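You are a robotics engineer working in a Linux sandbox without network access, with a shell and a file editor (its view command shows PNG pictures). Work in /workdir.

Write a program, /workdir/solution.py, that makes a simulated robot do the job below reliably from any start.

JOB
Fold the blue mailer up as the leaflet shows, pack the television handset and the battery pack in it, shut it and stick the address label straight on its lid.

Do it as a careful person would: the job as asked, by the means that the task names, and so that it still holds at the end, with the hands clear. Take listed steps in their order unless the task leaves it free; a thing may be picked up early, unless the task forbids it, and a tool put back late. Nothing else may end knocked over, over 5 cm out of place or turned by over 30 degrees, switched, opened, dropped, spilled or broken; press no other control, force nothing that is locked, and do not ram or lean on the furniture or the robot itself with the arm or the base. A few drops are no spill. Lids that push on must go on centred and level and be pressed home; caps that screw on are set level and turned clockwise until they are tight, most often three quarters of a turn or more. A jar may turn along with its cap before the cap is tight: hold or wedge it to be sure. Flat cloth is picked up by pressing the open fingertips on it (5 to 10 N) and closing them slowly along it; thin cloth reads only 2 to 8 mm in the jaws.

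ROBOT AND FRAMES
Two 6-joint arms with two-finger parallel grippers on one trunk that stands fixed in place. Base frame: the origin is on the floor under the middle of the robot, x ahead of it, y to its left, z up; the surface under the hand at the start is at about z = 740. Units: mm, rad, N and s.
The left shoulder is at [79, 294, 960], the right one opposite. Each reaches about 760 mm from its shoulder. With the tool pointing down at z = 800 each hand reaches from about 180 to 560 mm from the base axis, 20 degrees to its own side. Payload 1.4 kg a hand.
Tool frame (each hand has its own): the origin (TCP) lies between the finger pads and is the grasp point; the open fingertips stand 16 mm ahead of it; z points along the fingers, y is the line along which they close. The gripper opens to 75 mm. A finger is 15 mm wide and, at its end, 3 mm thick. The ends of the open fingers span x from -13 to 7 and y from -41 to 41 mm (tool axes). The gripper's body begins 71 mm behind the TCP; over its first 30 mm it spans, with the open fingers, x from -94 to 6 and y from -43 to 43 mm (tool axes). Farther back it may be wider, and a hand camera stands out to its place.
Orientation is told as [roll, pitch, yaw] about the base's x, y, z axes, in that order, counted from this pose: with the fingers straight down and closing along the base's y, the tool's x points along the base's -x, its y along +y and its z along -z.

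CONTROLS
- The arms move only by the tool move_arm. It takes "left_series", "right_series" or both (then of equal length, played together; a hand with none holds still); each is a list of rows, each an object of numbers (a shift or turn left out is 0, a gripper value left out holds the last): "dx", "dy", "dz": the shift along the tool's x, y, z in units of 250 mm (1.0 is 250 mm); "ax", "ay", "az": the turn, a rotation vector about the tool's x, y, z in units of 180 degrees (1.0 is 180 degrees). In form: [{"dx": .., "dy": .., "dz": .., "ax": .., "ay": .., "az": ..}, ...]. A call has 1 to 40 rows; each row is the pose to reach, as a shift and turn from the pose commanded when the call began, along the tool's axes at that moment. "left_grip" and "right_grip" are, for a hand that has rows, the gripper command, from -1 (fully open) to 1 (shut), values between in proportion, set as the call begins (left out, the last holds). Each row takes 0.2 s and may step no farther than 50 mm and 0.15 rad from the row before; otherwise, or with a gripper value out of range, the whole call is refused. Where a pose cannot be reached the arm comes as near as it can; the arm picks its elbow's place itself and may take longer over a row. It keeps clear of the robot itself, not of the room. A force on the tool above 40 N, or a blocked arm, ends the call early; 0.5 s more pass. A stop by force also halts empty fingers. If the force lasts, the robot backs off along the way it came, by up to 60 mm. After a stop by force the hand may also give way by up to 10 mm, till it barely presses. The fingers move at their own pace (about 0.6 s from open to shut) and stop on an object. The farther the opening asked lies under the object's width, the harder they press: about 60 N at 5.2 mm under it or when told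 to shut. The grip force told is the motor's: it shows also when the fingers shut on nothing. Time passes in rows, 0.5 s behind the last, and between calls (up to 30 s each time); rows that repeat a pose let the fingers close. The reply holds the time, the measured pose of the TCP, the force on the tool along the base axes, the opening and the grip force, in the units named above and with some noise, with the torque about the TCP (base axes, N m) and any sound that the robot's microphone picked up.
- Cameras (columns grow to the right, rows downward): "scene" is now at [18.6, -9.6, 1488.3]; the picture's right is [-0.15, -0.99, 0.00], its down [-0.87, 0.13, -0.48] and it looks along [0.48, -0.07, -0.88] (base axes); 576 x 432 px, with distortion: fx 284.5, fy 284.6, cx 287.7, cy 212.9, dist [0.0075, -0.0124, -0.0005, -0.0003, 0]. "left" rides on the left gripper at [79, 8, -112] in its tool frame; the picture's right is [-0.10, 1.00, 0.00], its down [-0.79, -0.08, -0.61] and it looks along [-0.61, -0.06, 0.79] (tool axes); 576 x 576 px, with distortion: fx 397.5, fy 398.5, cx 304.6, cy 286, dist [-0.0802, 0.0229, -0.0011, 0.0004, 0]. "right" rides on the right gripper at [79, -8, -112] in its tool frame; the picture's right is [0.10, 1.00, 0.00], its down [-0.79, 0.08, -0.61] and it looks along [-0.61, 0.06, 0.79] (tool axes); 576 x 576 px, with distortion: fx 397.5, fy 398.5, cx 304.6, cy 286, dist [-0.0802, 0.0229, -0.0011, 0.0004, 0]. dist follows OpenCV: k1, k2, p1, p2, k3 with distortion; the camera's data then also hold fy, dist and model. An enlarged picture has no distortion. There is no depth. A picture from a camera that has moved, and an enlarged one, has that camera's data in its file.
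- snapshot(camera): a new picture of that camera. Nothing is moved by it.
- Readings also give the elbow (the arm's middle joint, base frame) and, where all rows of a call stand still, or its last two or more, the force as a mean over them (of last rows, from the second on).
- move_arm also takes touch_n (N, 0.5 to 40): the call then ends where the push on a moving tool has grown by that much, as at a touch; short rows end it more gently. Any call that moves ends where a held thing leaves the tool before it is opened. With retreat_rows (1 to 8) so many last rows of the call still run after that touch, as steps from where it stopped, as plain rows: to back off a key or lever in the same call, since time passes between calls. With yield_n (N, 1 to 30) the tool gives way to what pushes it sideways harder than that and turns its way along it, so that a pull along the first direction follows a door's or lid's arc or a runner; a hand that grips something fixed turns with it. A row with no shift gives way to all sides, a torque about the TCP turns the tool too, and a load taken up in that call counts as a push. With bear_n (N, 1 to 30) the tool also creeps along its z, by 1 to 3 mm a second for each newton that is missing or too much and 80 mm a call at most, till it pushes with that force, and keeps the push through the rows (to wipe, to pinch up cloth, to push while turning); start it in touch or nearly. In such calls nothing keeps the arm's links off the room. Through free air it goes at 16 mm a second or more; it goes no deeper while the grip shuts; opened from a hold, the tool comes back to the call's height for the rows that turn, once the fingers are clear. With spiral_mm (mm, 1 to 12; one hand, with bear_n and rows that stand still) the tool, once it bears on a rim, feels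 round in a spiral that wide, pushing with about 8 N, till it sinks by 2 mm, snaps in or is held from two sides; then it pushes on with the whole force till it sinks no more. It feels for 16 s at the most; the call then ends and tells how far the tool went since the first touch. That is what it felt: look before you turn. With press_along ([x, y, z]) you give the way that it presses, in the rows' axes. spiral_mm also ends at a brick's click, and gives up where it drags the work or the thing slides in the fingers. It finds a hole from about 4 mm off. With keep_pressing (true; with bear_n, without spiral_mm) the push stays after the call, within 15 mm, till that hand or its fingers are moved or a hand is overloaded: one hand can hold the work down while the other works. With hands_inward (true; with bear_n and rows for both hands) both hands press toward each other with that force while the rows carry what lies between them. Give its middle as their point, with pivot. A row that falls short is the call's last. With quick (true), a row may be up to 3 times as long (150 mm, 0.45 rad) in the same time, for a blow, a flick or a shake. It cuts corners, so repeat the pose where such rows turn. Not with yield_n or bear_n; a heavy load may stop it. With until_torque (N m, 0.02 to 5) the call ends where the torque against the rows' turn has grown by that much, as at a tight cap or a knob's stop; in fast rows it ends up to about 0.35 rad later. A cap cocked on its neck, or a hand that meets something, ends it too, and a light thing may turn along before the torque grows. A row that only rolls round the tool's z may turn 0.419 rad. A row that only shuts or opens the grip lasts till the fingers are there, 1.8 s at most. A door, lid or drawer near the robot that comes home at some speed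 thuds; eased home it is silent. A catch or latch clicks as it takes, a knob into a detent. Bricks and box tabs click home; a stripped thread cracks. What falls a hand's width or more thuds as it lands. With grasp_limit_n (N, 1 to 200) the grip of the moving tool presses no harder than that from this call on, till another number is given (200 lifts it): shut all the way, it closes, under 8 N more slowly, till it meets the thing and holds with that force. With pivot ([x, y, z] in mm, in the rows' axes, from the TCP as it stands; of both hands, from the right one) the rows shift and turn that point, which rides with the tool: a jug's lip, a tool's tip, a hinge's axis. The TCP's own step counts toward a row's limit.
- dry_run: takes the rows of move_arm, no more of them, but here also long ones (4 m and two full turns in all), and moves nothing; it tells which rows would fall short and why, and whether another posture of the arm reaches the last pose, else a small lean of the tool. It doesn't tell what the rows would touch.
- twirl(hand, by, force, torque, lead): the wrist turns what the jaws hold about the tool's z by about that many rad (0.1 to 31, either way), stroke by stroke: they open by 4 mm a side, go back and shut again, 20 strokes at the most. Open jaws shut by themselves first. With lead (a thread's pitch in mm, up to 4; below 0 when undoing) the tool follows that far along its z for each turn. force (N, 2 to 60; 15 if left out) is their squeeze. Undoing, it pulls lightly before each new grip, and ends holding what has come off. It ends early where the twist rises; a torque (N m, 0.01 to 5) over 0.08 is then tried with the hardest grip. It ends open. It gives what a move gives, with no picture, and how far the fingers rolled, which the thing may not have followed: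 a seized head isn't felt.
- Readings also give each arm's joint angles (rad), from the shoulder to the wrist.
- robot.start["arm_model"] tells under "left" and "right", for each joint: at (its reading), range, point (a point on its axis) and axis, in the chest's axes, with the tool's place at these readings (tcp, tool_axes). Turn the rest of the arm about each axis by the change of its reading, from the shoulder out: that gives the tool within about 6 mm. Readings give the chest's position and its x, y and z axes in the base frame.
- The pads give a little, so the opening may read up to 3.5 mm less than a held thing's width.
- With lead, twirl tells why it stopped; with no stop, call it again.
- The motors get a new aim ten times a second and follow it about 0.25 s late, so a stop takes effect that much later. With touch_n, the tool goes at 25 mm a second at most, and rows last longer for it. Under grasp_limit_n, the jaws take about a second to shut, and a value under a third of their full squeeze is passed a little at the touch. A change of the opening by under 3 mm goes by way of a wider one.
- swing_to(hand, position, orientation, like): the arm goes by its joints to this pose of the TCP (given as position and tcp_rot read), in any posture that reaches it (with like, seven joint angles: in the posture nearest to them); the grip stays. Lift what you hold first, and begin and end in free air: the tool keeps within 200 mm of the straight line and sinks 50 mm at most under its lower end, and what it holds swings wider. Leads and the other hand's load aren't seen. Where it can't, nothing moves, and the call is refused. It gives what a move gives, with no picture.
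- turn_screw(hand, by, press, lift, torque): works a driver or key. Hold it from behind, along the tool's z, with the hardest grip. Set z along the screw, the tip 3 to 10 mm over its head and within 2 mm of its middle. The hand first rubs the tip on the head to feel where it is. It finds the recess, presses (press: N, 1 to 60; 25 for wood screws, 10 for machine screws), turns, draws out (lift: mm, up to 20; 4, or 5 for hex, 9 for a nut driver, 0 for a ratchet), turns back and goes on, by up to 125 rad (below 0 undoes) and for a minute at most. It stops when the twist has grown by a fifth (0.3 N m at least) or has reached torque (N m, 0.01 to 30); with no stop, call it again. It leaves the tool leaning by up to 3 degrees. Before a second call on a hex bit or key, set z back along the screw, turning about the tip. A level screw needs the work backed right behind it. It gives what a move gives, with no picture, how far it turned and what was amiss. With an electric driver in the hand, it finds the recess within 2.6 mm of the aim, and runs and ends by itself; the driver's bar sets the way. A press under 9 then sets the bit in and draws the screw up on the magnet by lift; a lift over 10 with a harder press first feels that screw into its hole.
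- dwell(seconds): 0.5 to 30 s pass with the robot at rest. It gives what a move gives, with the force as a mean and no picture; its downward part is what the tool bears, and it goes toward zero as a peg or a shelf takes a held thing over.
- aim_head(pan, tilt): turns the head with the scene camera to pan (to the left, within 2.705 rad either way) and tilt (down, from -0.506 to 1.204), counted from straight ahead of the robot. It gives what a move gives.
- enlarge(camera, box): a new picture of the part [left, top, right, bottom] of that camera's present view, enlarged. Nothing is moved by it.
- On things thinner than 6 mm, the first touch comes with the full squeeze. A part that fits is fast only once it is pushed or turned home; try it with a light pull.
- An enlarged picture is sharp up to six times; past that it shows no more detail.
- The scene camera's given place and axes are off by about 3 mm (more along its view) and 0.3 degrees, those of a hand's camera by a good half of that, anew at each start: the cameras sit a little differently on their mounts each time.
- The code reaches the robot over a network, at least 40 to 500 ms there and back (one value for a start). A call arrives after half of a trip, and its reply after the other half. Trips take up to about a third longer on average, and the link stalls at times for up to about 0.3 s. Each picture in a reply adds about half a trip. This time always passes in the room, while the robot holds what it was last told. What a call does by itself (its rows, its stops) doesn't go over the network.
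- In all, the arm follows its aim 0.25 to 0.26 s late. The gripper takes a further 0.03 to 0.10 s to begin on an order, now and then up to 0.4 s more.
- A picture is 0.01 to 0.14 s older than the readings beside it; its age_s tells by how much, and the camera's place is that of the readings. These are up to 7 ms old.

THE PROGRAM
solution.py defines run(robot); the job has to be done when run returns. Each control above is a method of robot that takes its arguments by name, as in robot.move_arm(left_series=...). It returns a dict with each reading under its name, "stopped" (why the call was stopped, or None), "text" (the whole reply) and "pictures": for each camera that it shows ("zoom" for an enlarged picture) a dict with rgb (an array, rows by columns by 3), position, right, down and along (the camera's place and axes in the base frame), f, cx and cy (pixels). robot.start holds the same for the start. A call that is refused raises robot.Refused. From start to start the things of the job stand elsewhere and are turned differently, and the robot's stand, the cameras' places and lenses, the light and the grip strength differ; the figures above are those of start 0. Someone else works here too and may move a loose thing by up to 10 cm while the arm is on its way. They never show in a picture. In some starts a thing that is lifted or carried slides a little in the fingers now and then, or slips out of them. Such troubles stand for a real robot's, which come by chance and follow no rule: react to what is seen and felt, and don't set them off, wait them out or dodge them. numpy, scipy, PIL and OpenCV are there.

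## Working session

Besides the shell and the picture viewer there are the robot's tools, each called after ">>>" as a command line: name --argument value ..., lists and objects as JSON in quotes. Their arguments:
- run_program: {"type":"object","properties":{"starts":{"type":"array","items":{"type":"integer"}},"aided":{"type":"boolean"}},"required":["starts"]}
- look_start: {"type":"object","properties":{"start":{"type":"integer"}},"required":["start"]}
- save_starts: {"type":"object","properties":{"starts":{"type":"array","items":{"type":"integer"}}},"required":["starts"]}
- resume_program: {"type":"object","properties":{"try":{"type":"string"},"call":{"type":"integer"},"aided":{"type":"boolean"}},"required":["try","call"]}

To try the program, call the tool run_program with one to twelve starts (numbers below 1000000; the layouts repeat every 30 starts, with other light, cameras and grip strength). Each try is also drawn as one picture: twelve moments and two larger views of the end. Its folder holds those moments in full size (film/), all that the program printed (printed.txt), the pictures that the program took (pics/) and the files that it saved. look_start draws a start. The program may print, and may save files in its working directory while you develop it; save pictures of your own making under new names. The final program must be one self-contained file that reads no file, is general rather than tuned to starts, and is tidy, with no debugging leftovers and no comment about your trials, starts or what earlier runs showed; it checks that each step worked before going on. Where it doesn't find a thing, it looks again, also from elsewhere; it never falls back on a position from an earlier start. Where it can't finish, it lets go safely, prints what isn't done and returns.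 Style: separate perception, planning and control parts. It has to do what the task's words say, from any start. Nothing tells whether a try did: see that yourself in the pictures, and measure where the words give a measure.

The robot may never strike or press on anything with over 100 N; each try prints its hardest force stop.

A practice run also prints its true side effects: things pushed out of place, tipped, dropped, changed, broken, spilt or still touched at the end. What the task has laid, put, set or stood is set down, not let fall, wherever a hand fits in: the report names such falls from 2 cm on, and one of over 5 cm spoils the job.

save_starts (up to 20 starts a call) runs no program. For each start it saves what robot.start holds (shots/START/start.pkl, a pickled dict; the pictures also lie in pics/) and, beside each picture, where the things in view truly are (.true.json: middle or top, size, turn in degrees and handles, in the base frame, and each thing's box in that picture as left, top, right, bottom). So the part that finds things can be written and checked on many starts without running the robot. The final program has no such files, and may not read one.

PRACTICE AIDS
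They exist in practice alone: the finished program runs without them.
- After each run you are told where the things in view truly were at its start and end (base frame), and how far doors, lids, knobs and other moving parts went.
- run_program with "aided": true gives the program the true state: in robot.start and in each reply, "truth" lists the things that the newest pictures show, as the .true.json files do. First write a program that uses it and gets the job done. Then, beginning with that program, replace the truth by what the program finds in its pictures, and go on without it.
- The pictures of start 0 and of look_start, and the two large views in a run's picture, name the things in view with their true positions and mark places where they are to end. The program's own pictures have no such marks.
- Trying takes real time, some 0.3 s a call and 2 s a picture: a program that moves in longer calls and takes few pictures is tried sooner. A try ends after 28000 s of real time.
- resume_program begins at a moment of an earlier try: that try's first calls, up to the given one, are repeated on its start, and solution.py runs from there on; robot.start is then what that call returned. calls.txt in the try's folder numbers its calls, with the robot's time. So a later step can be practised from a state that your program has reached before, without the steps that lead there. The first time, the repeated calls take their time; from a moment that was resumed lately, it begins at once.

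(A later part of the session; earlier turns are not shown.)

View /workdir/runs/002_start0/pics/004_zoom.png

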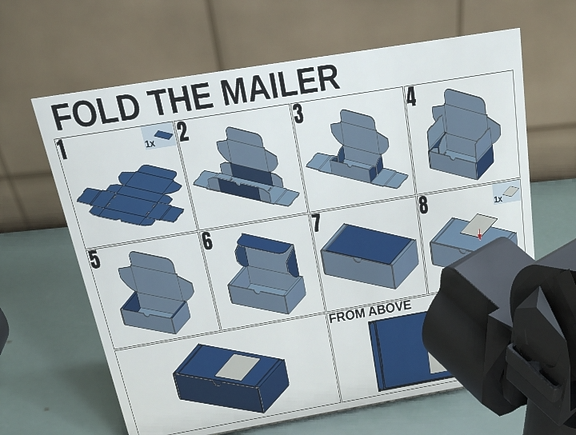

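View /workdir/runs/002_start0/pics/005_zoom.png

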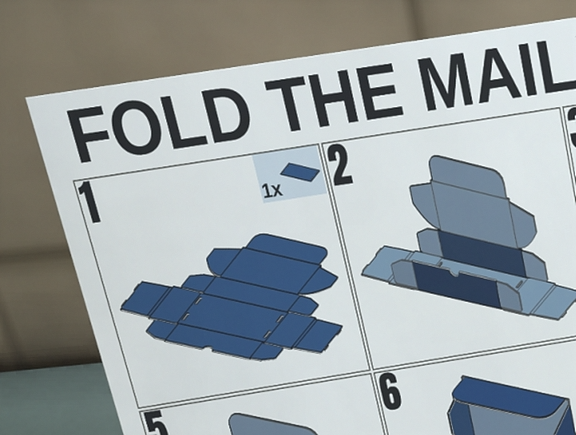

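View /workdir/runs/002_start0/pics/006_zoom.png

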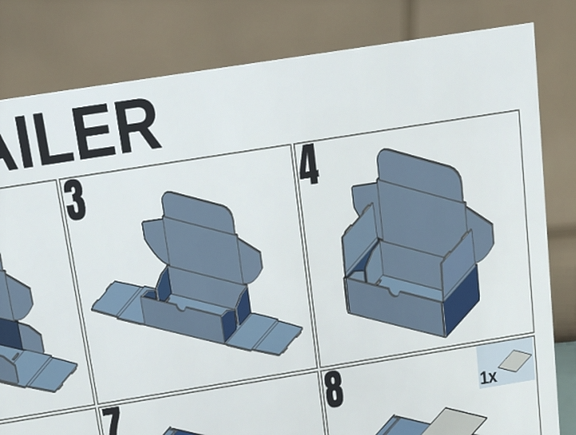

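View /workdir/runs/002_start0/pics/007_zoom.png

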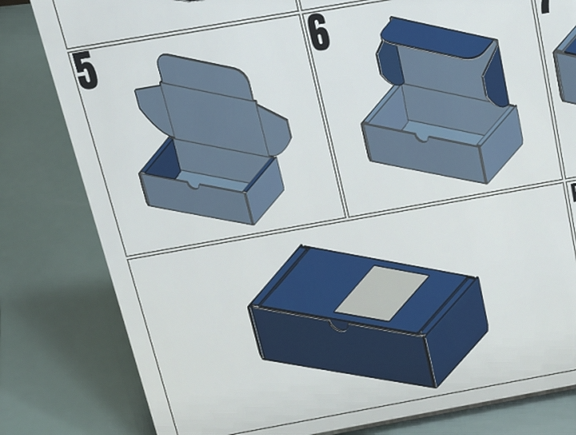

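View /workdir/runs/002_start0/pics/008_zoom.png

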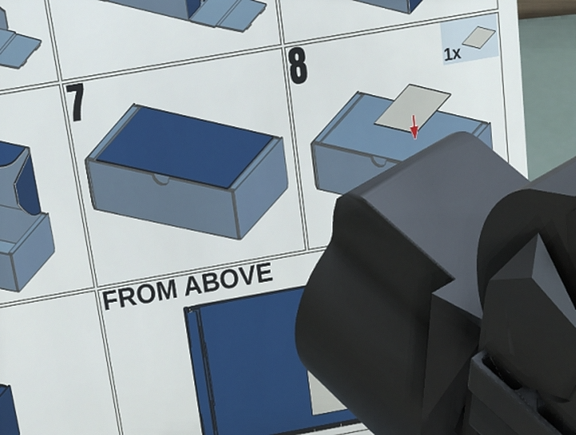

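View /workdir/runs/002_start0/pics/009_zoom.png

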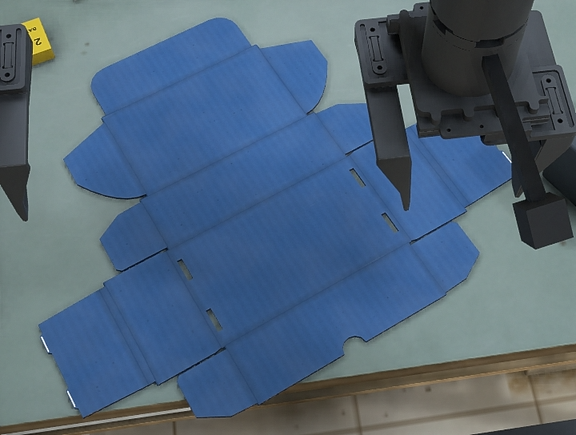

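View /workdir/runs/002_start0/pics/010_zoom.png

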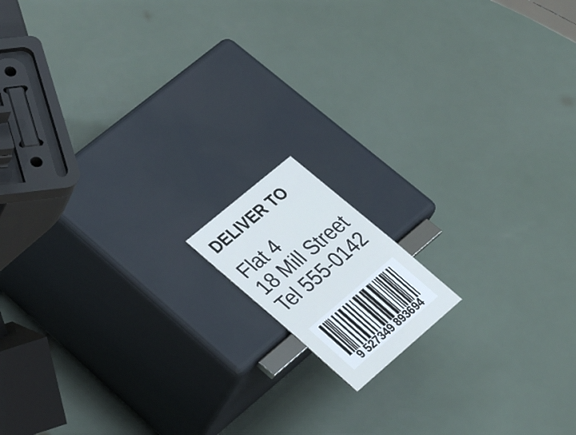

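View /workdir/runs/002_start0/film.png

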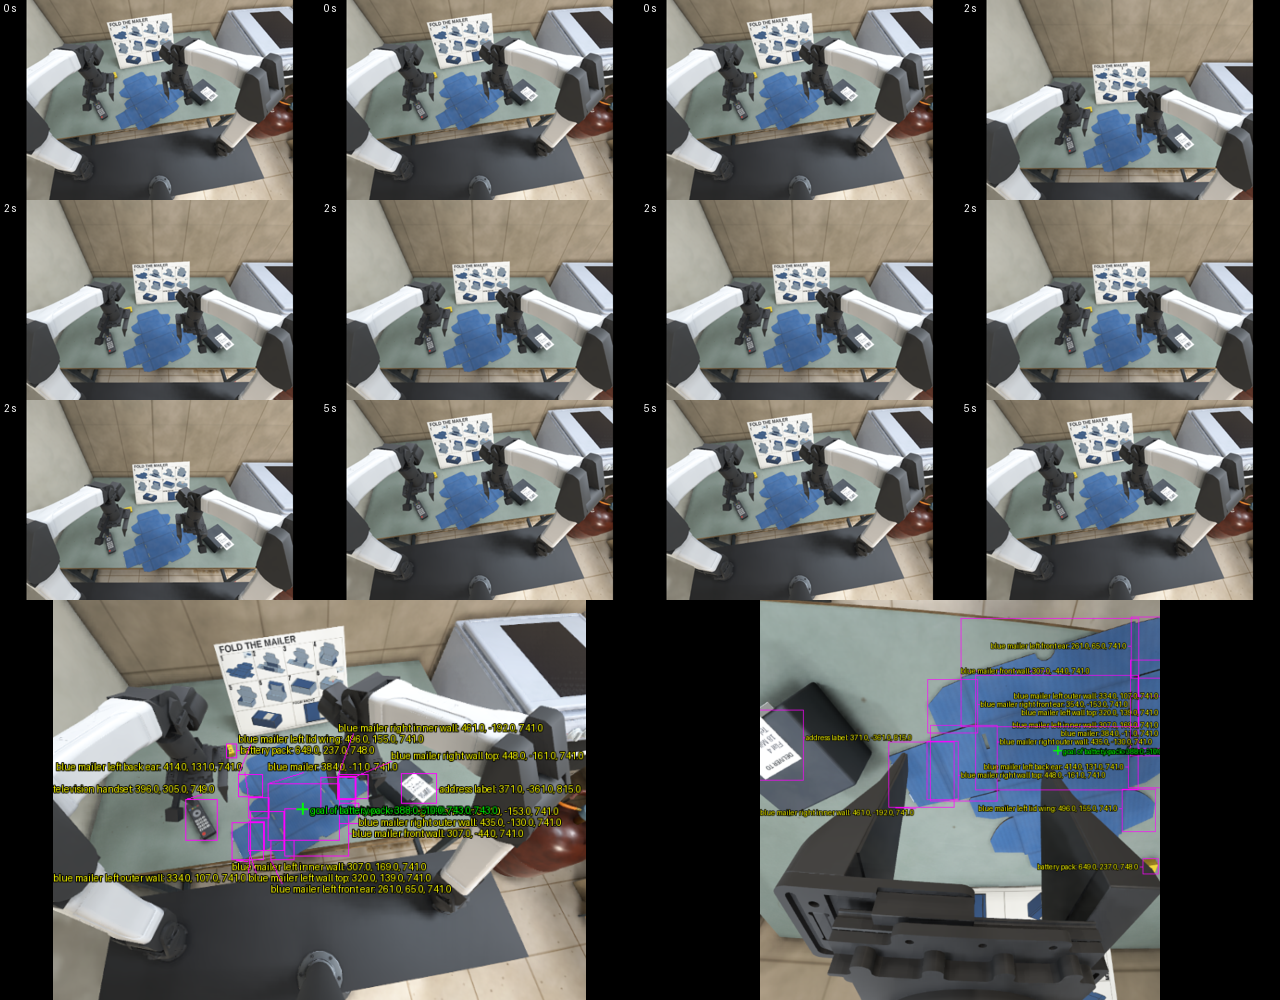

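```bash
cd /workdir; python3 - <<'EOF'
import json,pickle,numpy as np
from PIL import Image
for s in range(20):
    T={}
    for c in('scene','left','right'):
        for t in json.load(open(f'shots/{s}/pics/000_{c}.true.json'))['things']: T[t['name']]=t
    st=pickle.load(open(f'shots/{s}/start.pkl','rb'))
    out=[]
    for n in T:
        if n in('blue mailer','television handset','battery pack','address label') or 'mailer' not in n:
            t=T[n]; out.append(f"{n[:8]} {[int(v) for v in t['centre']]} {[int(v) for v in t['size']]} {t['yaw']:.0f}")
    print(s,' | '.join(out))
    print('    ',st['left_position'],st['right_position'],st['head pan, tilt'],st['chest position'])
ims=[Image.open(f'shots/{s}/pics/000_scene.png') for s in range(20)]
for k in range(2):
    W=Image.new('RGB',(576*3,432*4))
    for i,im in enumerate(ims[k*10:k*10+10]): W.paste(im,((i%3)*576,(i//3)*432))
    W.save(f'pics/sheet{k}.png')
EOF
```

```text
0 blue mai [384, -11, 741] [196, 108, 3] -67 | televisi [396, 305, 749] [136, 42, 18] 27 | battery  [649, 237, 748] [60, 45, 16] 107 | address  [371, -361, 815] [62, 85, 0] -59
     [337.4, 206.6, 956.5] [305.7, -134.9, 957.2] [-0.147, 1.066] [-0.0, -0.1, 960.0]
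1 blue mai [341, -84, 741] [196, 108, 3] -100 | televisi [296, 227, 749] [136, 42, 18] 150 | battery  [430, 250, 748] [60, 45, 16] -5 | address  [335, -378, 815] [62, 85, 0] -108
     [267.2, 64.6, 983.7] [303.1, -140.2, 977.9] [-0.279, 1.164] [-0.0, -0.2, 959.9]
2 blue mai [455, -18, 741] [196, 108, 3] -78 | televisi [390, 417, 749] [136, 42, 18] -121 | battery  [581, 280, 748] [60, 45, 16] 14 | address  [475, -355, 815] [62, 85, 0] -59
     [283.4, 177.6, 1015.4] [319.1, -100.5, 978.8] [0.133, 1.007] [0.1, 0.1, 960.1]
3 blue mai [293, -43, 741] [196, 108, 3] -99 | televisi [328, 278, 749] [136, 42, 18] 74 | battery  [427, 212, 748] [60, 45, 16] -49 | address  [296, -366, 815] [62, 85, 0] -75
     [319.6, 101.8, 976.8] [304.9, -135.1, 957.1] [-0.105, 1.168] [-0.1, 0.0, 960.0]
4 blue mai [416, -128, 742] [196, 108, 3] 134 | televisi [252, 123, 749] [136, 42, 18] -55 | battery  [431, 110, 748] [60, 45, 16] 4 | address  [372, -452, 815] [62, 85, 0] -86
     [273.8, 18.4, 958.1] [316.5, -281.4, 956.4] [-0.398, 1.155] [-0.0, -0.1, 960.2]
5 blue mai [468, -110, 741] [196, 108, 3] -124 | televisi [547, 149, 749] [136, 42, 18] 46 | battery  [434, 173, 748] [60, 45, 16] 87 | address  [402, -470, 815] [62, 85, 0] -95
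     [288.6, 427.9, 955.3] [347.1, -187.2, 957.3] [-0.23, 1.11] [-0.1, 0.0, 960.0]
6 blue mai [367, 11, 741] [196, 108, 3] -106 | televisi [347, 368, 749] [136, 42, 18] 106 | battery  [528, 411, 748] [60, 45, 16] -6 | address  [429, -281, 815] [62, 85, 0] -106
     [337.5, 204.9, 956.5] [321.9, -84.4, 957.6] [0.157, 1.072] [0.0, 0.1, 959.9]
7 blue mai [387, -64, 741] [196, 108, 3] -100 | televisi [358, 300, 749] [136, 42, 18] 136 | battery  [279, 124, 748] [60, 45, 16] 176 | address  [358, -464, 815] [62, 85, 0] -115
     [266.4, 63.9, 1007.8] [304.6, -133.3, 956.9] [-0.178, 1.127] [0.1, -0.1, 960.2]
8 blue mai [360, 8, 741] [196, 108, 3] -119 | televisi [320, 468, 749] [136, 42, 18] 167 | battery  [576, 234, 748] [60, 45, 16] -147 | address  [361, -296, 815] [62, 85, 0] -107
     [332.7, 205.7, 977.8] [270.5, -34.8, 958.0] [0.138, 1.072] [0.0, -0.1, 960.1]
9 blue mai [277, -177, 741] [196, 108, 3] -111 | televisi [372, 304, 749] [136, 42, 18] -107 | battery  [513, 99, 748] [60, 45, 16] 63 | address  [348, -474, 815] [62, 85, 0] -86
     [271.0, 40.7, 1002.0] [320.6, -229.5, 977.4] [-0.26, 1.133] [0.1, 0.1, 959.8]
10 blue mai [383, -67, 741] [196, 108, 3] -113 | televisi [292, 161, 749] [136, 42, 18] 113 | battery  [402, 254, 748] [60, 45, 16] 79 | address  [412, -429, 815] [62, 85, 0] -83
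     [317.5, 107.2, 956.7] [292.0, -161.0, 1008.7] [-0.227, 1.126] [0.0, 0.3, 959.8]
11 blue mai [263, -158, 741] [196, 108, 3] -75 | televisi [308, 177, 749] [136, 42, 18] -165 | battery  [457, 99, 748] [60, 45, 16] -8 | address  [383, -522, 815] [62, 85, 0] -57
     [272.5, 21.1, 958.5] [276.8, -281.4, 979.0] [-0.309, 1.124] [0.2, -0.0, 959.8]
12 blue mai [344, 1, 741] [196, 108, 3] -120 | televisi [392, 389, 749] [136, 42, 18] -19 | battery  [561, 272, 748] [60, 45, 16] 100 | address  [346, -385, 815] [62, 85, 0] -78
     [354.9, 241.7, 957.0] [267.8, -55.6, 956.6] [-0.061, 1.108] [0.1, 0.0, 960.0]
13 blue mai [435, 5, 741] [196, 108, 3] -38 | televisi [407, 414, 749] [136, 42, 18] 82 | battery  [373, 268, 748] [60, 45, 16] 160 | address  [413, -287, 815] [62, 85, 0] -89 | label fe [453, -286, 777] [120, 118, 75] -89
     [322.7, 228.9, 956.4] [320.6, -95.0, 957.2] [0.077, 1.061] [0.1, 0.1, 959.9]
14 blue mai [372, -99, 741] [196, 108, 3] -68 | televisi [350, 249, 749] [136, 42, 18] -118 | battery  [458, 133, 748] [60, 45, 16] -131 | address  [327, -414, 815] [62, 85, 0] -104 | label fe [366, -424, 777] [120, 118, 75] -104
     [258.2, 86.5, 1013.7] [323.6, -225.4, 992.1] [-0.112, 1.023] [0.1, 0.2, 960.0]
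15 blue mai [424, -19, 741] [196, 108, 3] -68 | televisi [454, 353, 749] [136, 42, 18] 38 | battery  [337, 358, 748] [60, 45, 16] -22 | address  [425, -375, 815] [62, 85, 0] -100
     [333.7, 212.5, 956.5] [253.3, -105.3, 1010.7] [-0.002, 1.079] [-0.1, 0.1, 960.0]
16 blue mai [440, -68, 741] [196, 108, 3] -9 | televisi [487, 359, 749] [136, 42, 18] -2 | battery  [279, 207, 748] [60, 45, 16] -132 | address  [357, -322, 815] [62, 85, 0] -121 | label fe [392, -342, 777] [120, 118, 75] -121
     [352.3, 175.9, 957.4] [313.3, -112.7, 957.1] [0.024, 1.098] [-0.1, -0.2, 960.0]
17 blue mai [448, -77, 741] [196, 108, 3] 113 | televisi [393, 498, 749] [136, 42, 18] 137 | battery  [385, 361, 748] [60, 45, 16] -93 | address  [388, -365, 815] [62, 85, 0] -69
     [344.9, 185.8, 956.5] [315.7, -106.4, 957.1] [0.086, 1.051] [0.1, 0.1, 959.9]
18 blue mai [432, -78, 741] [196, 108, 3] 38 | televisi [426, 359, 749] [136, 42, 18] -77 | battery  [645, 282, 748] [60, 45, 16] 160 | address  [480, -360, 815] [62, 85, 0] -54
     [310.0, 121.4, 957.1] [352.5, -176.5, 957.0] [-0.024, 1.018] [0.0, 0.1, 960.0]
19 blue mai [344, -33, 741] [196, 108, 3] -100 | televisi [586, 404, 749] [136, 42, 18] -23 | battery  [577, 236, 748] [60, 45, 16] 178 | address  [426, -299, 815] [62, 85, 0] -80
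     [293.5, 157.8, 1001.8] [316.1, -103.7, 957.6] [0.024, 1.054] [0.1, -0.0, 959.9]
```

View /workdir/pics/sheet0.png

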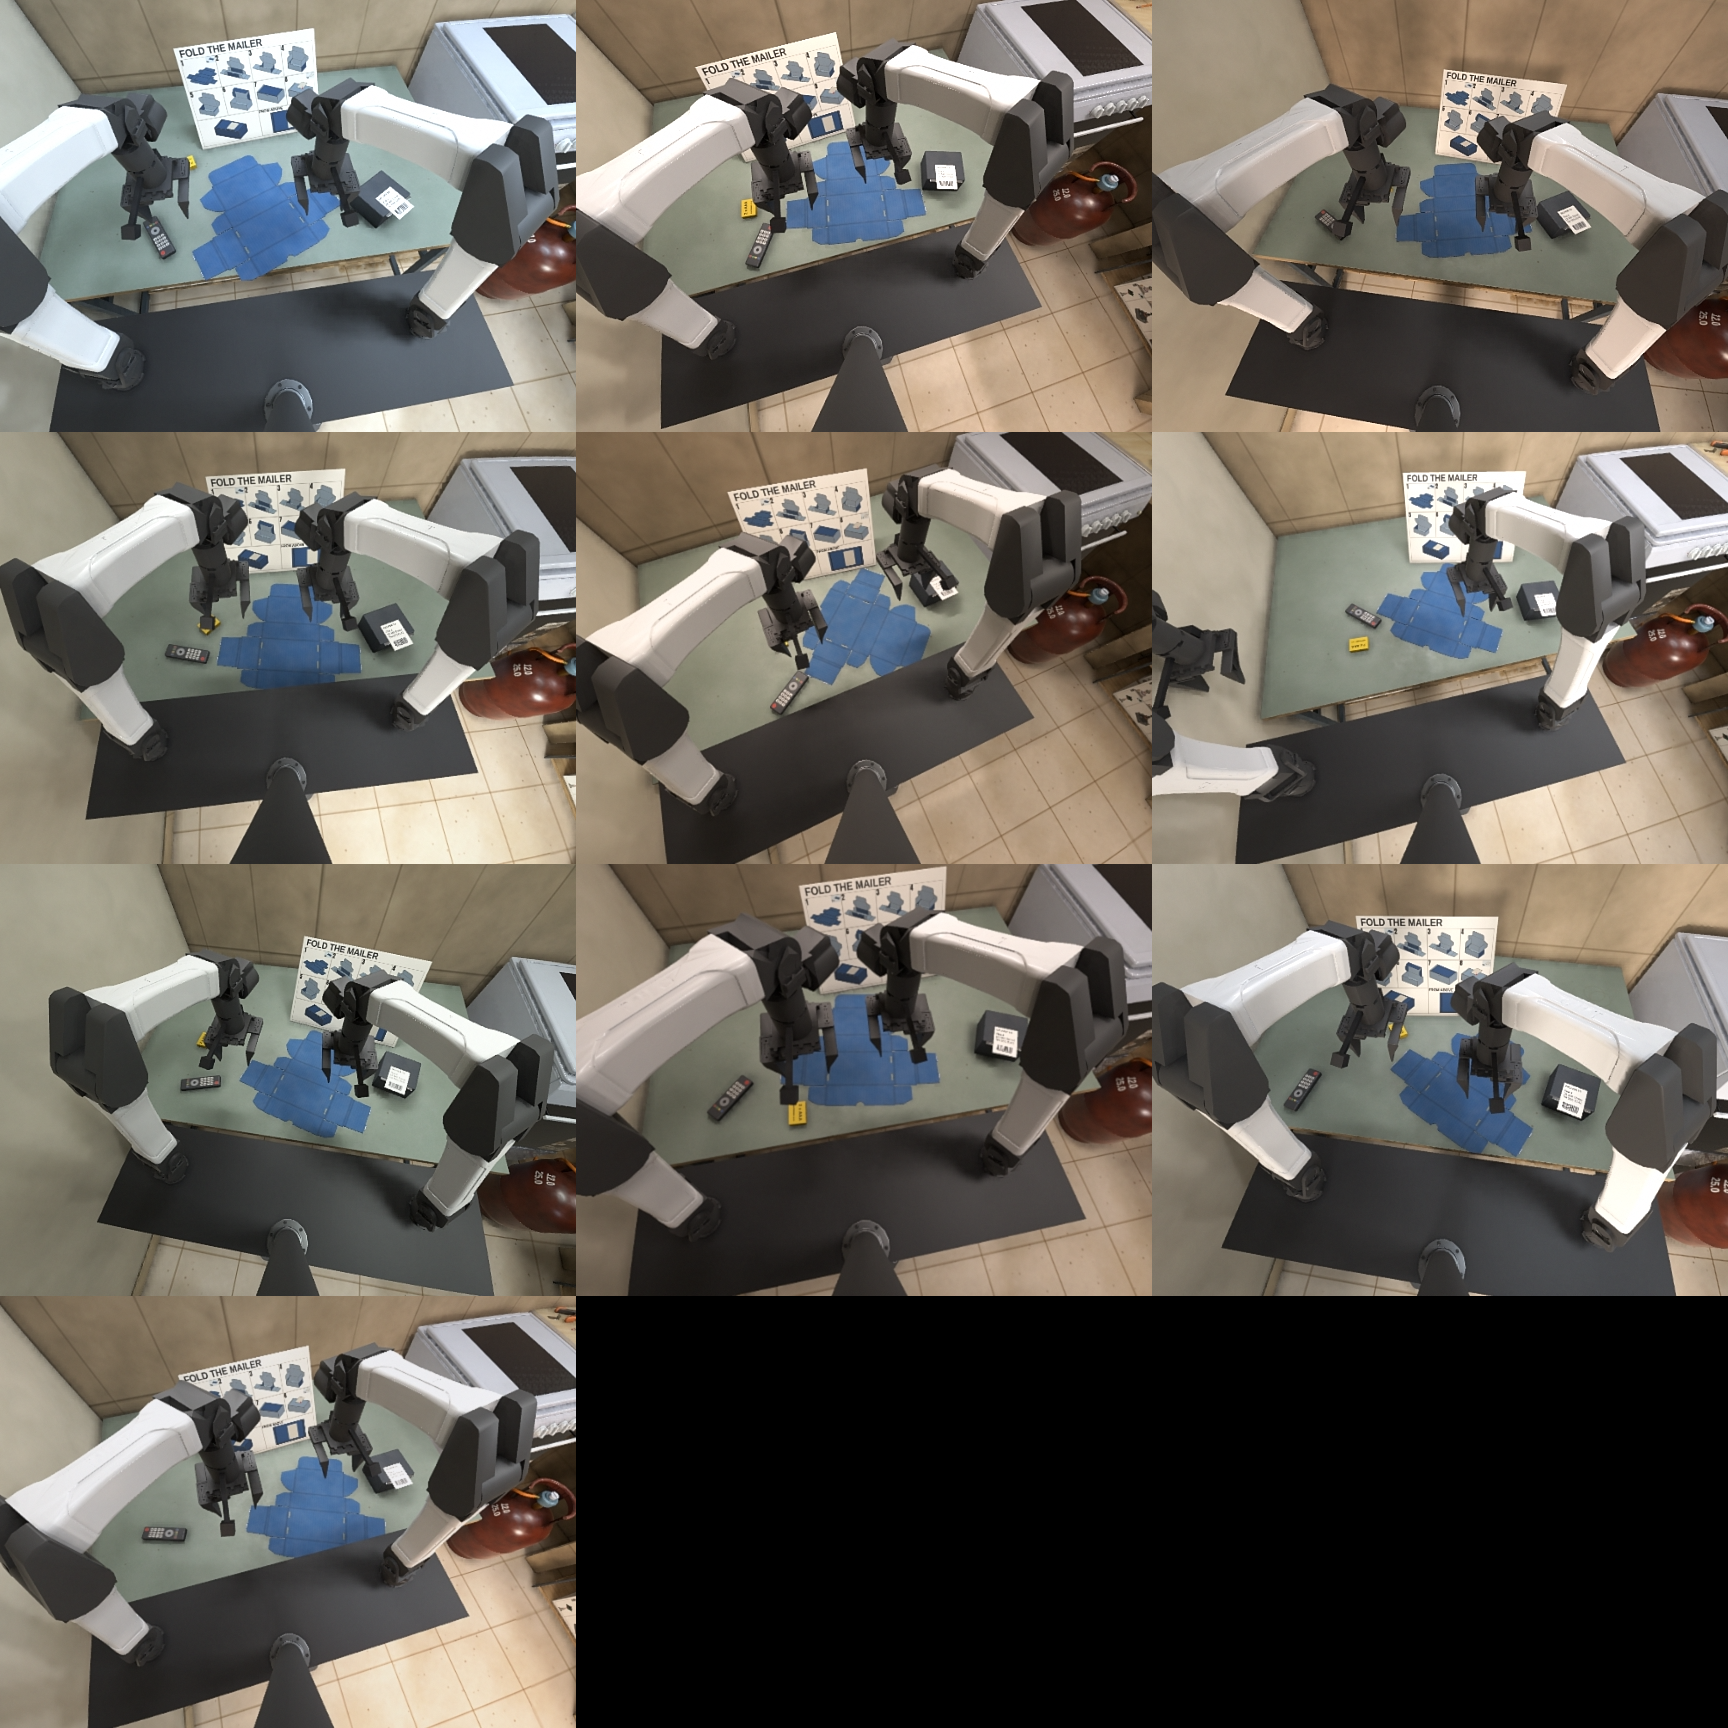

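View /workdir/pics/sheet1.png

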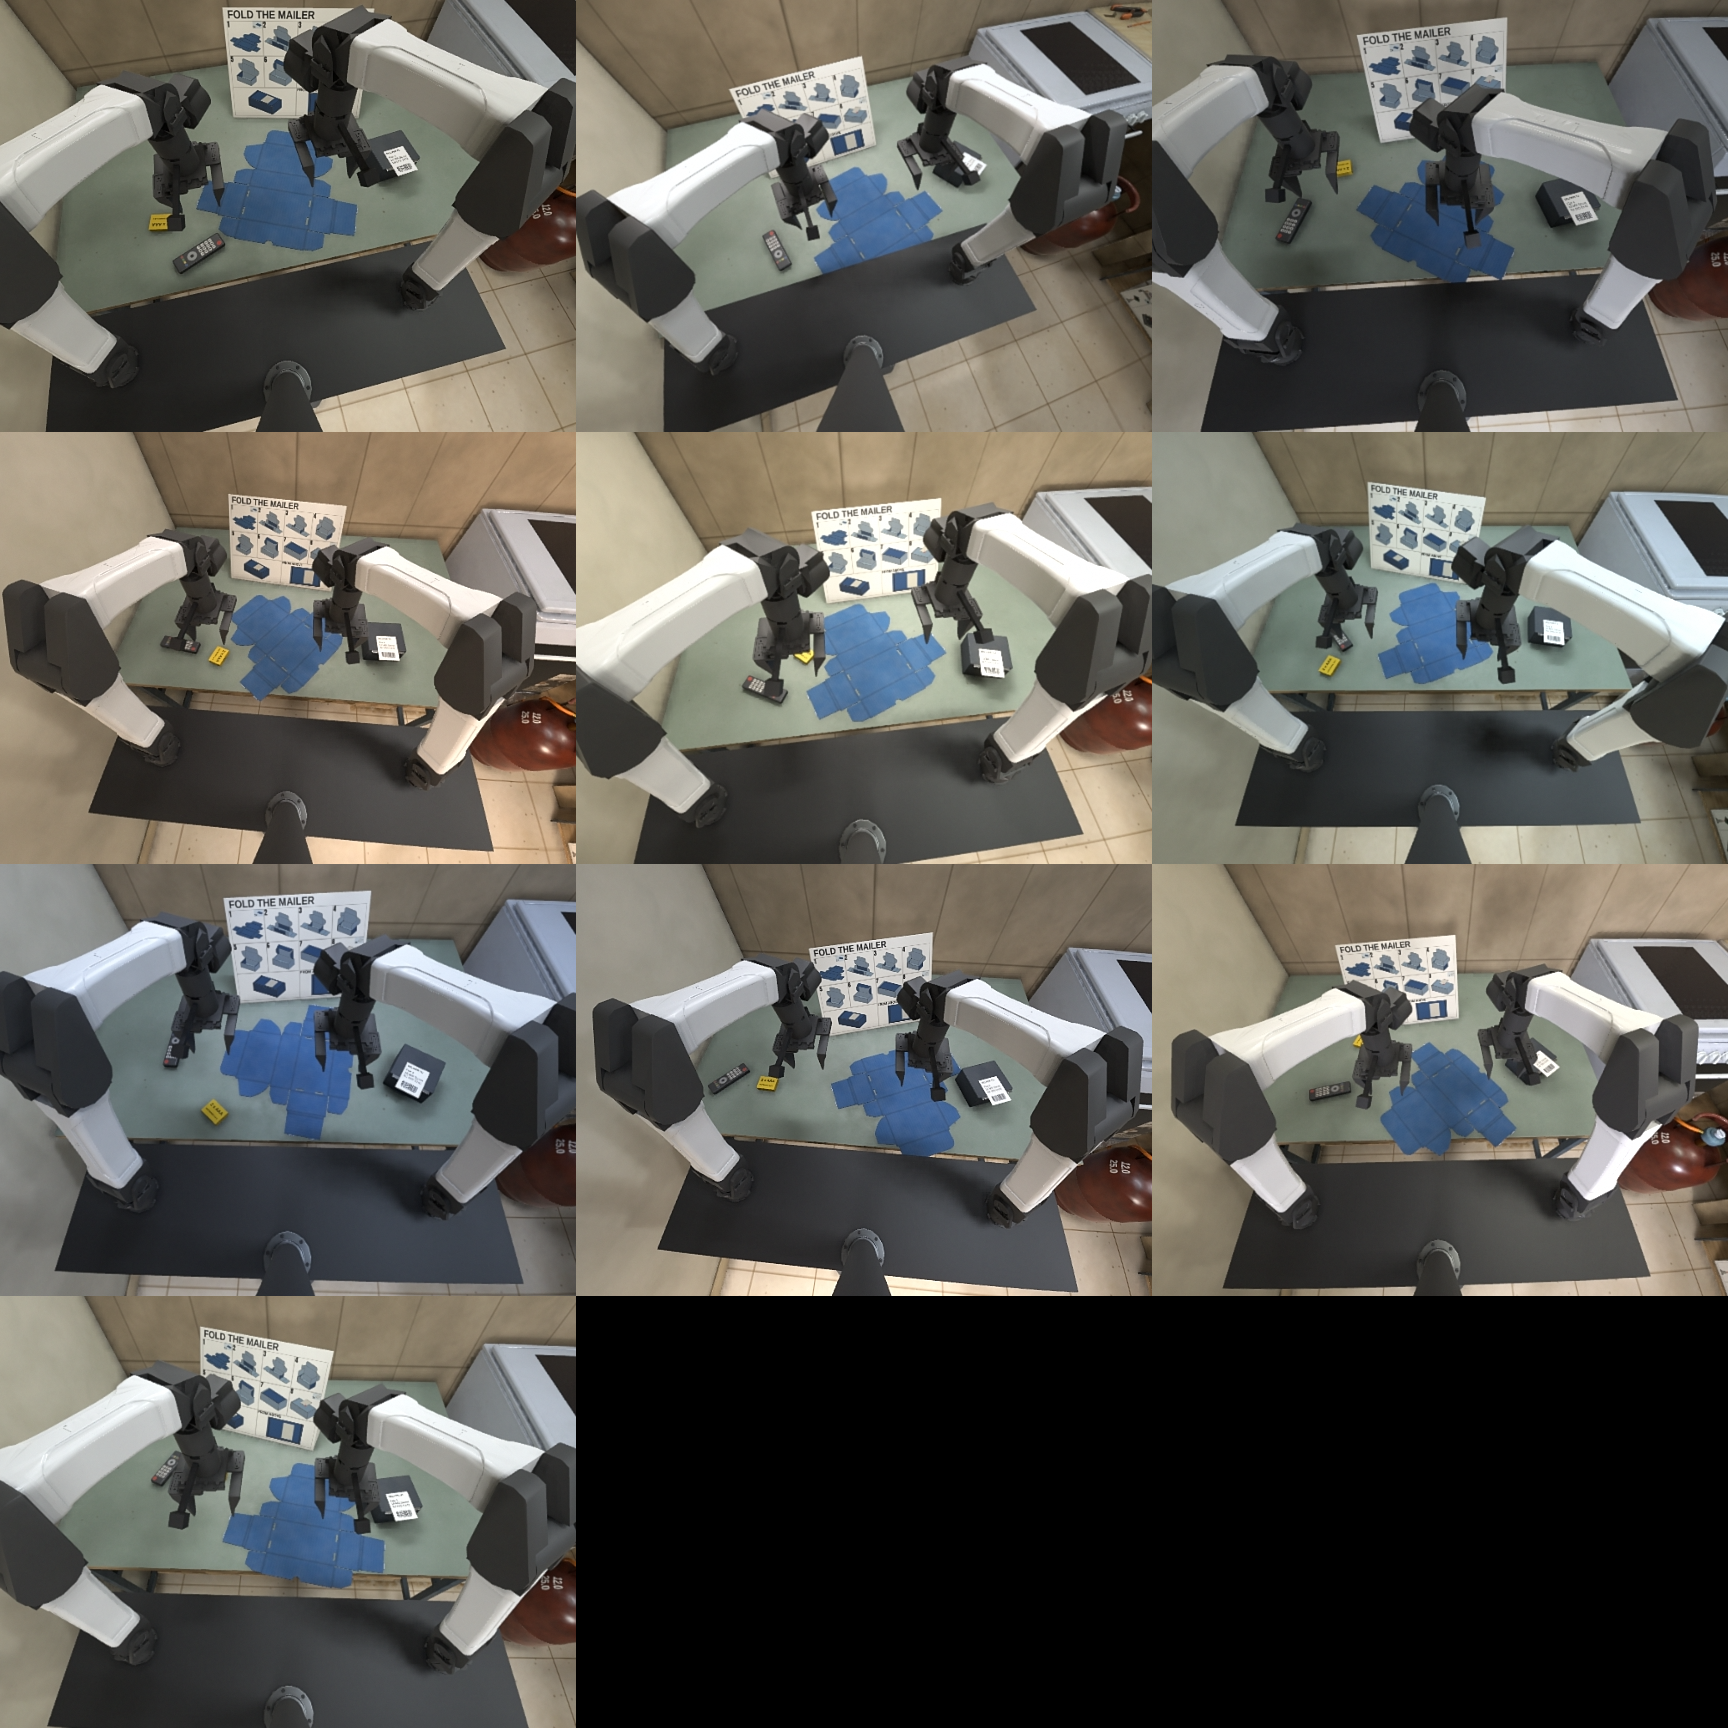

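```bash
cd /workdir; python3 - <<'EOF'
import json,pickle,numpy as np,collections
D=collections.defaultdict(list)
for s in range(20):
    T={}
    for c in('scene','left','right'):
        for t in json.load(open(f'shots/{s}/pics/000_{c}.true.json'))['things']: T[t['name']]=t
    m=T['blue mailer']; a=np.radians(m['yaw']); R=np.array([[np.cos(a),-np.sin(a),0],[np.sin(a),np.cos(a),0],[0,0,1]]); c=np.array(m['centre']); c[2]=740
    for n,t in T.items():
        if 'pivot' in t:
            D[n].append(np.r_[R.T@(np.array(t['centre'])-c),R.T@(np.array(t['pivot'])-c),R.T@np.array(t['axis']),R.T@(np.array(t.get('handles',[c])[0])-c),t['shut_open'],t['now']])
        elif n not in('blue mailer','television handset','battery pack','address label','blue mailer inside'): print(s,t)
np.set_printoptions(precision=1,suppress=True,linewidth=200)
for n in sorted(D): print(f'{n[12:]:18s}',len(D[n]),np.mean(D[n],0), np.std(D[n],0)[:6].max().round(1))
st=pickle.load(open('shots/0/start.pkl','rb'))
print(st.keys()); print({k:v for k,v in st['pictures']['scene'].items() if k!='rgb'})
for s in range(20):
    st=pickle.load(open(f'shots/{s}/start.pkl','rb'))
    p=st['pictures']; print(s,p['scene']['position'],p['scene']['f'],p['scene']['rgb'].shape,p['left']['f'],p['left']['position'],st['left_position'], p['scene'].get('model'))
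EOF
```

```text
13 {'name': 'label feeder', 'centre': [453.0, -286.0, 777.0], 'size': [120.0, 118.0, 75.0], 'yaw': -89.0, 'tilt': 0, 'foot_top_z': [740.0, 815.0], 'box': [-9, 172, 165, 325]}
14 {'name': 'label feeder', 'centre': [366.0, -424.0, 777.0], 'size': [120.0, 118.0, 75.0], 'yaw': -104.0, 'tilt': 0, 'foot_top_z': [740.0, 815.0], 'box': [-9, 69, 155, 241]}
16 {'name': 'label feeder', 'centre': [392.0, -342.0, 777.0], 'size': [120.0, 118.0, 75.0], 'yaw': -121.0, 'tilt': 0, 'foot_top_z': [740.0, 815.0], 'box': [-9, 85, 114, 289]}
back wall          16 [ 0.1 84.6  1.1  0.2 53.9  1.1  1.  -0.   0.   0.   0.   0.  90.   0.   0. ] 0.6
front wall         16 [  0.1 -84.2   1.    0.  -53.9   1.   -1.    0.    0.    0.    0.    0.   90.    0.    0. ] 0.5
left back ear      10 [-118.9   83.3    1.1  -95.    85.4    1.1    0.     1.     0.  -136.9   79.6    1.1   90.     0.     0. ] 0.9
left front ear     18 [-118.6  -83.     1.   -94.7  -85.3    1.     0.     1.     0.  -136.9  -79.1    1.    90.     0.     0. ] 0.7
left inner wall    17 [-196.1   -0.     1.  -165.9   -0.1    1.     0.     1.     0.  -218.3    0.     1.    90.     0.     0. ] 1.1
left lid wing      8 [-109.5  168.     1.1  -87.   166.2    1.1    0.     1.     0.  -131.2  178.6    1.1   90.     0.     0. ] 1.1
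left outer wall    18 [-128.8    0.     1.   -98.3   -0.1    1.     0.     1.     0.     0.     0.     0.    90.     0.     0. ] 0.7
left wall top      17 [-162.8    0.1    1.  -159.3   -0.1    1.     0.     1.     0.     0.     0.     0.    90.     0.     0. ] 0.9
lid                6 [  0.6 167.9   1.2   0.6 115.2   1.2   1.   -0.    0.    0.    0.    0.   90.    0.    0. ] 0.7
right back ear     15 [118.8  83.1   1.1  95.   85.1   1.1  -0.   -1.    0.  137.   79.1   1.1  90.    0.    0. ] 0.8
right front ear    17 [118.7 -83.2   1.1  95.1 -85.2   1.1  -0.   -1.    0.  137.  -79.2   1.1  90.    0.    0. ] 0.6
right inner wall   15 [196.3  -0.    1.1 166.2  -0.1   1.1  -0.   -1.    0.  218.4  -0.1   1.1  90.    0.    0. ] 1.0
right lid wing     5 [110.1 167.7   1.2  87.8 165.7   1.2  -0.   -1.    0.  132.  178.2   1.2  90.    0.    0. ] 0.9
right outer wall   18 [129.1  -0.1   1.1  98.4   0.1   1.1  -0.   -1.    0.    0.    0.    0.   90.    0.    0. ] 0.8
right wall top     17 [163.    0.1   1.1 159.5  -0.    1.1  -0.   -1.    0.    0.    0.    0.   90.    0.    0. ] 0.9
tuck flap          4 [  0.7 247.1   1.2   0.5 220.    1.2   1.   -0.    0.    0.4 266.    1.   90.    0.    0. ] 0.7
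dict_keys(['stopped', 'text', 't', 'left_position', 'left_tcp_rot', 'left_wrist_force', 'left_torque', 'left_finger_gap', 'left_grasp_force', 'left_joint angles', 'left_elbow', 'right_position', 'right_tcp_rot', 'right_wrist_force', 'right_torque', 'right_finger_gap', 'right_grasp_force', 'right_joint angles', 'right_elbow', 'chest position', 'chest axes', 'head pan, tilt', 'pictures', 'arm_model'])
{'position': array([  18.6,   -9.6, 1488.3]), 'right': array([-0.1, -1. ,  0. ]), 'down': array([-0.9,  0.1, -0.5]), 'along': array([ 0.5, -0.1, -0.9]), 'f': 284.5, 'cx': 287.7, 'cy': 212.9, 'fy': 284.6, 'dist': array([ 0., -0., -0., -0.,  0.]), 'model': 'radial', 'age_s': 0.03}
0 [  18.6   -9.6 1488.3] 284.5 (432, 576, 3) 397.5 [ 258.3  213.  1068.3] [337.4, 206.6, 956.5] radial
1 [  10.3  -16.2 1482.2] 245.8 (432, 576, 3) 397.5 [ 187.    73.1 1095.5] [267.2, 64.6, 983.7] radial
2 [  22.5    9.2 1492.2] 253.6 (432, 576, 3) 397.5 [ 204.7  184.9 1127.4] [283.4, 177.6, 1015.4] radial
3 [  12.    -6.2 1481.9] 247.4 (432, 576, 3) 397.5 [ 240.1  109.8 1088.4] [319.6, 101.8, 976.8] radial
4 [   8.6  -23.  1482.7] 246.4 (432, 576, 3) 397.5 [ 192.9   27.5 1069.1] [273.8, 18.4, 958.1] radial
5 [  14.8  -14.2 1485.6] 241.1 (432, 576, 3) 397.5 [ 210.5  433.8 1068.3] [288.6, 427.9, 955.3] radial
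6 [  18.2   10.2 1488. ] 237.3 (432, 576, 3) 397.5 [ 257.5  212.4 1068.6] [337.5, 204.9, 956.5] radial
7 [  14.2  -10.8 1484.3] 285.3 (432, 576, 3) 397.5 [ 186.7   71.  1119.7] [266.4, 63.9, 1007.8] radial
8 [  18.5    8.8 1487.9] 274.1 (432, 576, 3) 397.5 [ 255.8  213.1 1091.1] [332.7, 205.7, 977.8] radial
9 [  12.7  -15.6 1484.1] 240.3 (432, 576, 3) 397.5 [ 190.4   49.2 1113.3] [271.0, 40.7, 1002.0] radial
10 [  13.7  -13.9 1484.5] 288.0 (432, 576, 3) 397.5 [ 237.6  114.4 1068.4] [317.5, 107.2, 956.7] radial
11 [  12.5  -18.6 1484.7] 240.9 (432, 576, 3) 397.5 [ 193.    30.9 1070.2] [272.5, 21.1, 958.5] radial
12 [  16.5   -3.8 1485.7] 288.0 (432, 576, 3) 397.5 [ 275.   251.5 1069. ] [354.9, 241.7, 957.0] radial
13 [  19.6    5.  1488.7] 240.2 (432, 576, 3) 397.5 [ 243.8  236.8 1068.3] [322.7, 228.9, 956.4] radial
14 [  21.8   -7.7 1491.2] 263.5 (432, 576, 3) 397.5 [ 179.7   96.4 1125.9] [258.2, 86.5, 1013.7] radial
15 [  18.5   -0.2 1487.5] 240.6 (432, 576, 3) 397.5 [ 253.6  219.3 1068.3] [333.7, 212.5, 956.5] radial
16 [  17.2    1.6 1486.2] 282.4 (432, 576, 3) 397.5 [ 273.6  184.1 1069.4] [352.3, 175.9, 957.4] radial
17 [  20.2    5.6 1489.3] 245.7 (432, 576, 3) 397.5 [ 268.4  192.5 1070.2] [344.9, 185.8, 956.5] radial
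18 [  22.5   -1.7 1491.5] 246.5 (432, 576, 3) 397.5 [ 231.4  130.7 1069.1] [310.0, 121.4, 957.1] radial
19 [  20.2    1.6 1489.1] 284.9 (432, 576, 3) 397.5 [ 214.4  166.  1114.1] [293.5, 157.8, 1001.8] radial
```

```bash
cd /workdir; mkdir -p dev; cat > dev/util.py <<'EOF'
import json,numpy as np,cv2
from PIL import Image
def loadpic(p):
    c=json.load(open(p.replace('.png','.json')))
    c={k:(np.array(v) if isinstance(v,list) else v) for k,v in c.items()}
    c['rgb']=np.array(Image.open(p).convert('RGB')); return c
def project(c,P):
    P=np.asarray(P,float)-c['position']
    z=P@c['along']; x=P@c['right']/z; y=P@c['down']/z
    if 'dist' in c:
        k1,k2,p1,p2,k3=c['dist']; r2=x*x+y*y; g=1+k1*r2+k2*r2*r2+k3*r2**3
        x,y=x*g+2*p1*x*y+p2*(r2+2*x*x),y*g+p1*(r2+2*y*y)+2*p2*x*y
    return np.stack([c['f']*x+c['cx'],c.get('fy',c['f'])*y+c['cy']],-1)
def rectify(c,org,yaw,xr,yr,s,z):
    a=np.radians(yaw); u=np.arange(xr[0],xr[1],1/s); v=np.arange(yr[1],yr[0],-1/s)
    U,V=np.meshgrid(u,v)
    P=np.stack([org[0]+U*np.cos(a)-V*np.sin(a),org[1]+U*np.sin(a)+V*np.cos(a),U*0+z],-1)
    q=project(c,P).astype(np.float32)
    return cv2.remap(c['rgb'],q[...,0],q[...,1],cv2.INTER_CUBIC)
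EOF
python3 - <<'EOF'
import sys; sys.path.insert(0,'/workdir/dev')
from util import *
c=loadpic('/workdir/runs/002_start0/pics/009_zoom.png')
im=rectify(c,[384,-11],-67,(-240,240),(-130,290),3,742.5)
for x in range(-240,241,20):
    cv2.line(im,((x+240)*3,0),((x+240)*3,10),(255,255,0),1); cv2.putText(im,str(x),((x+240)*3-12,22),0,0.4,(255,255,0))
    for y in range(-120,290,20): cv2.circle(im,((x+240)*3,(290-y)*3),1,(255,255,0),-1)
for y in range(-120,290,20): cv2.putText(im,str(y),(0,(290-y)*3+4),0,0.4,(255,255,0))
Image.fromarray(im).save('/workdir/pics/rect.png')
EOF
```

```text
(no output)
```

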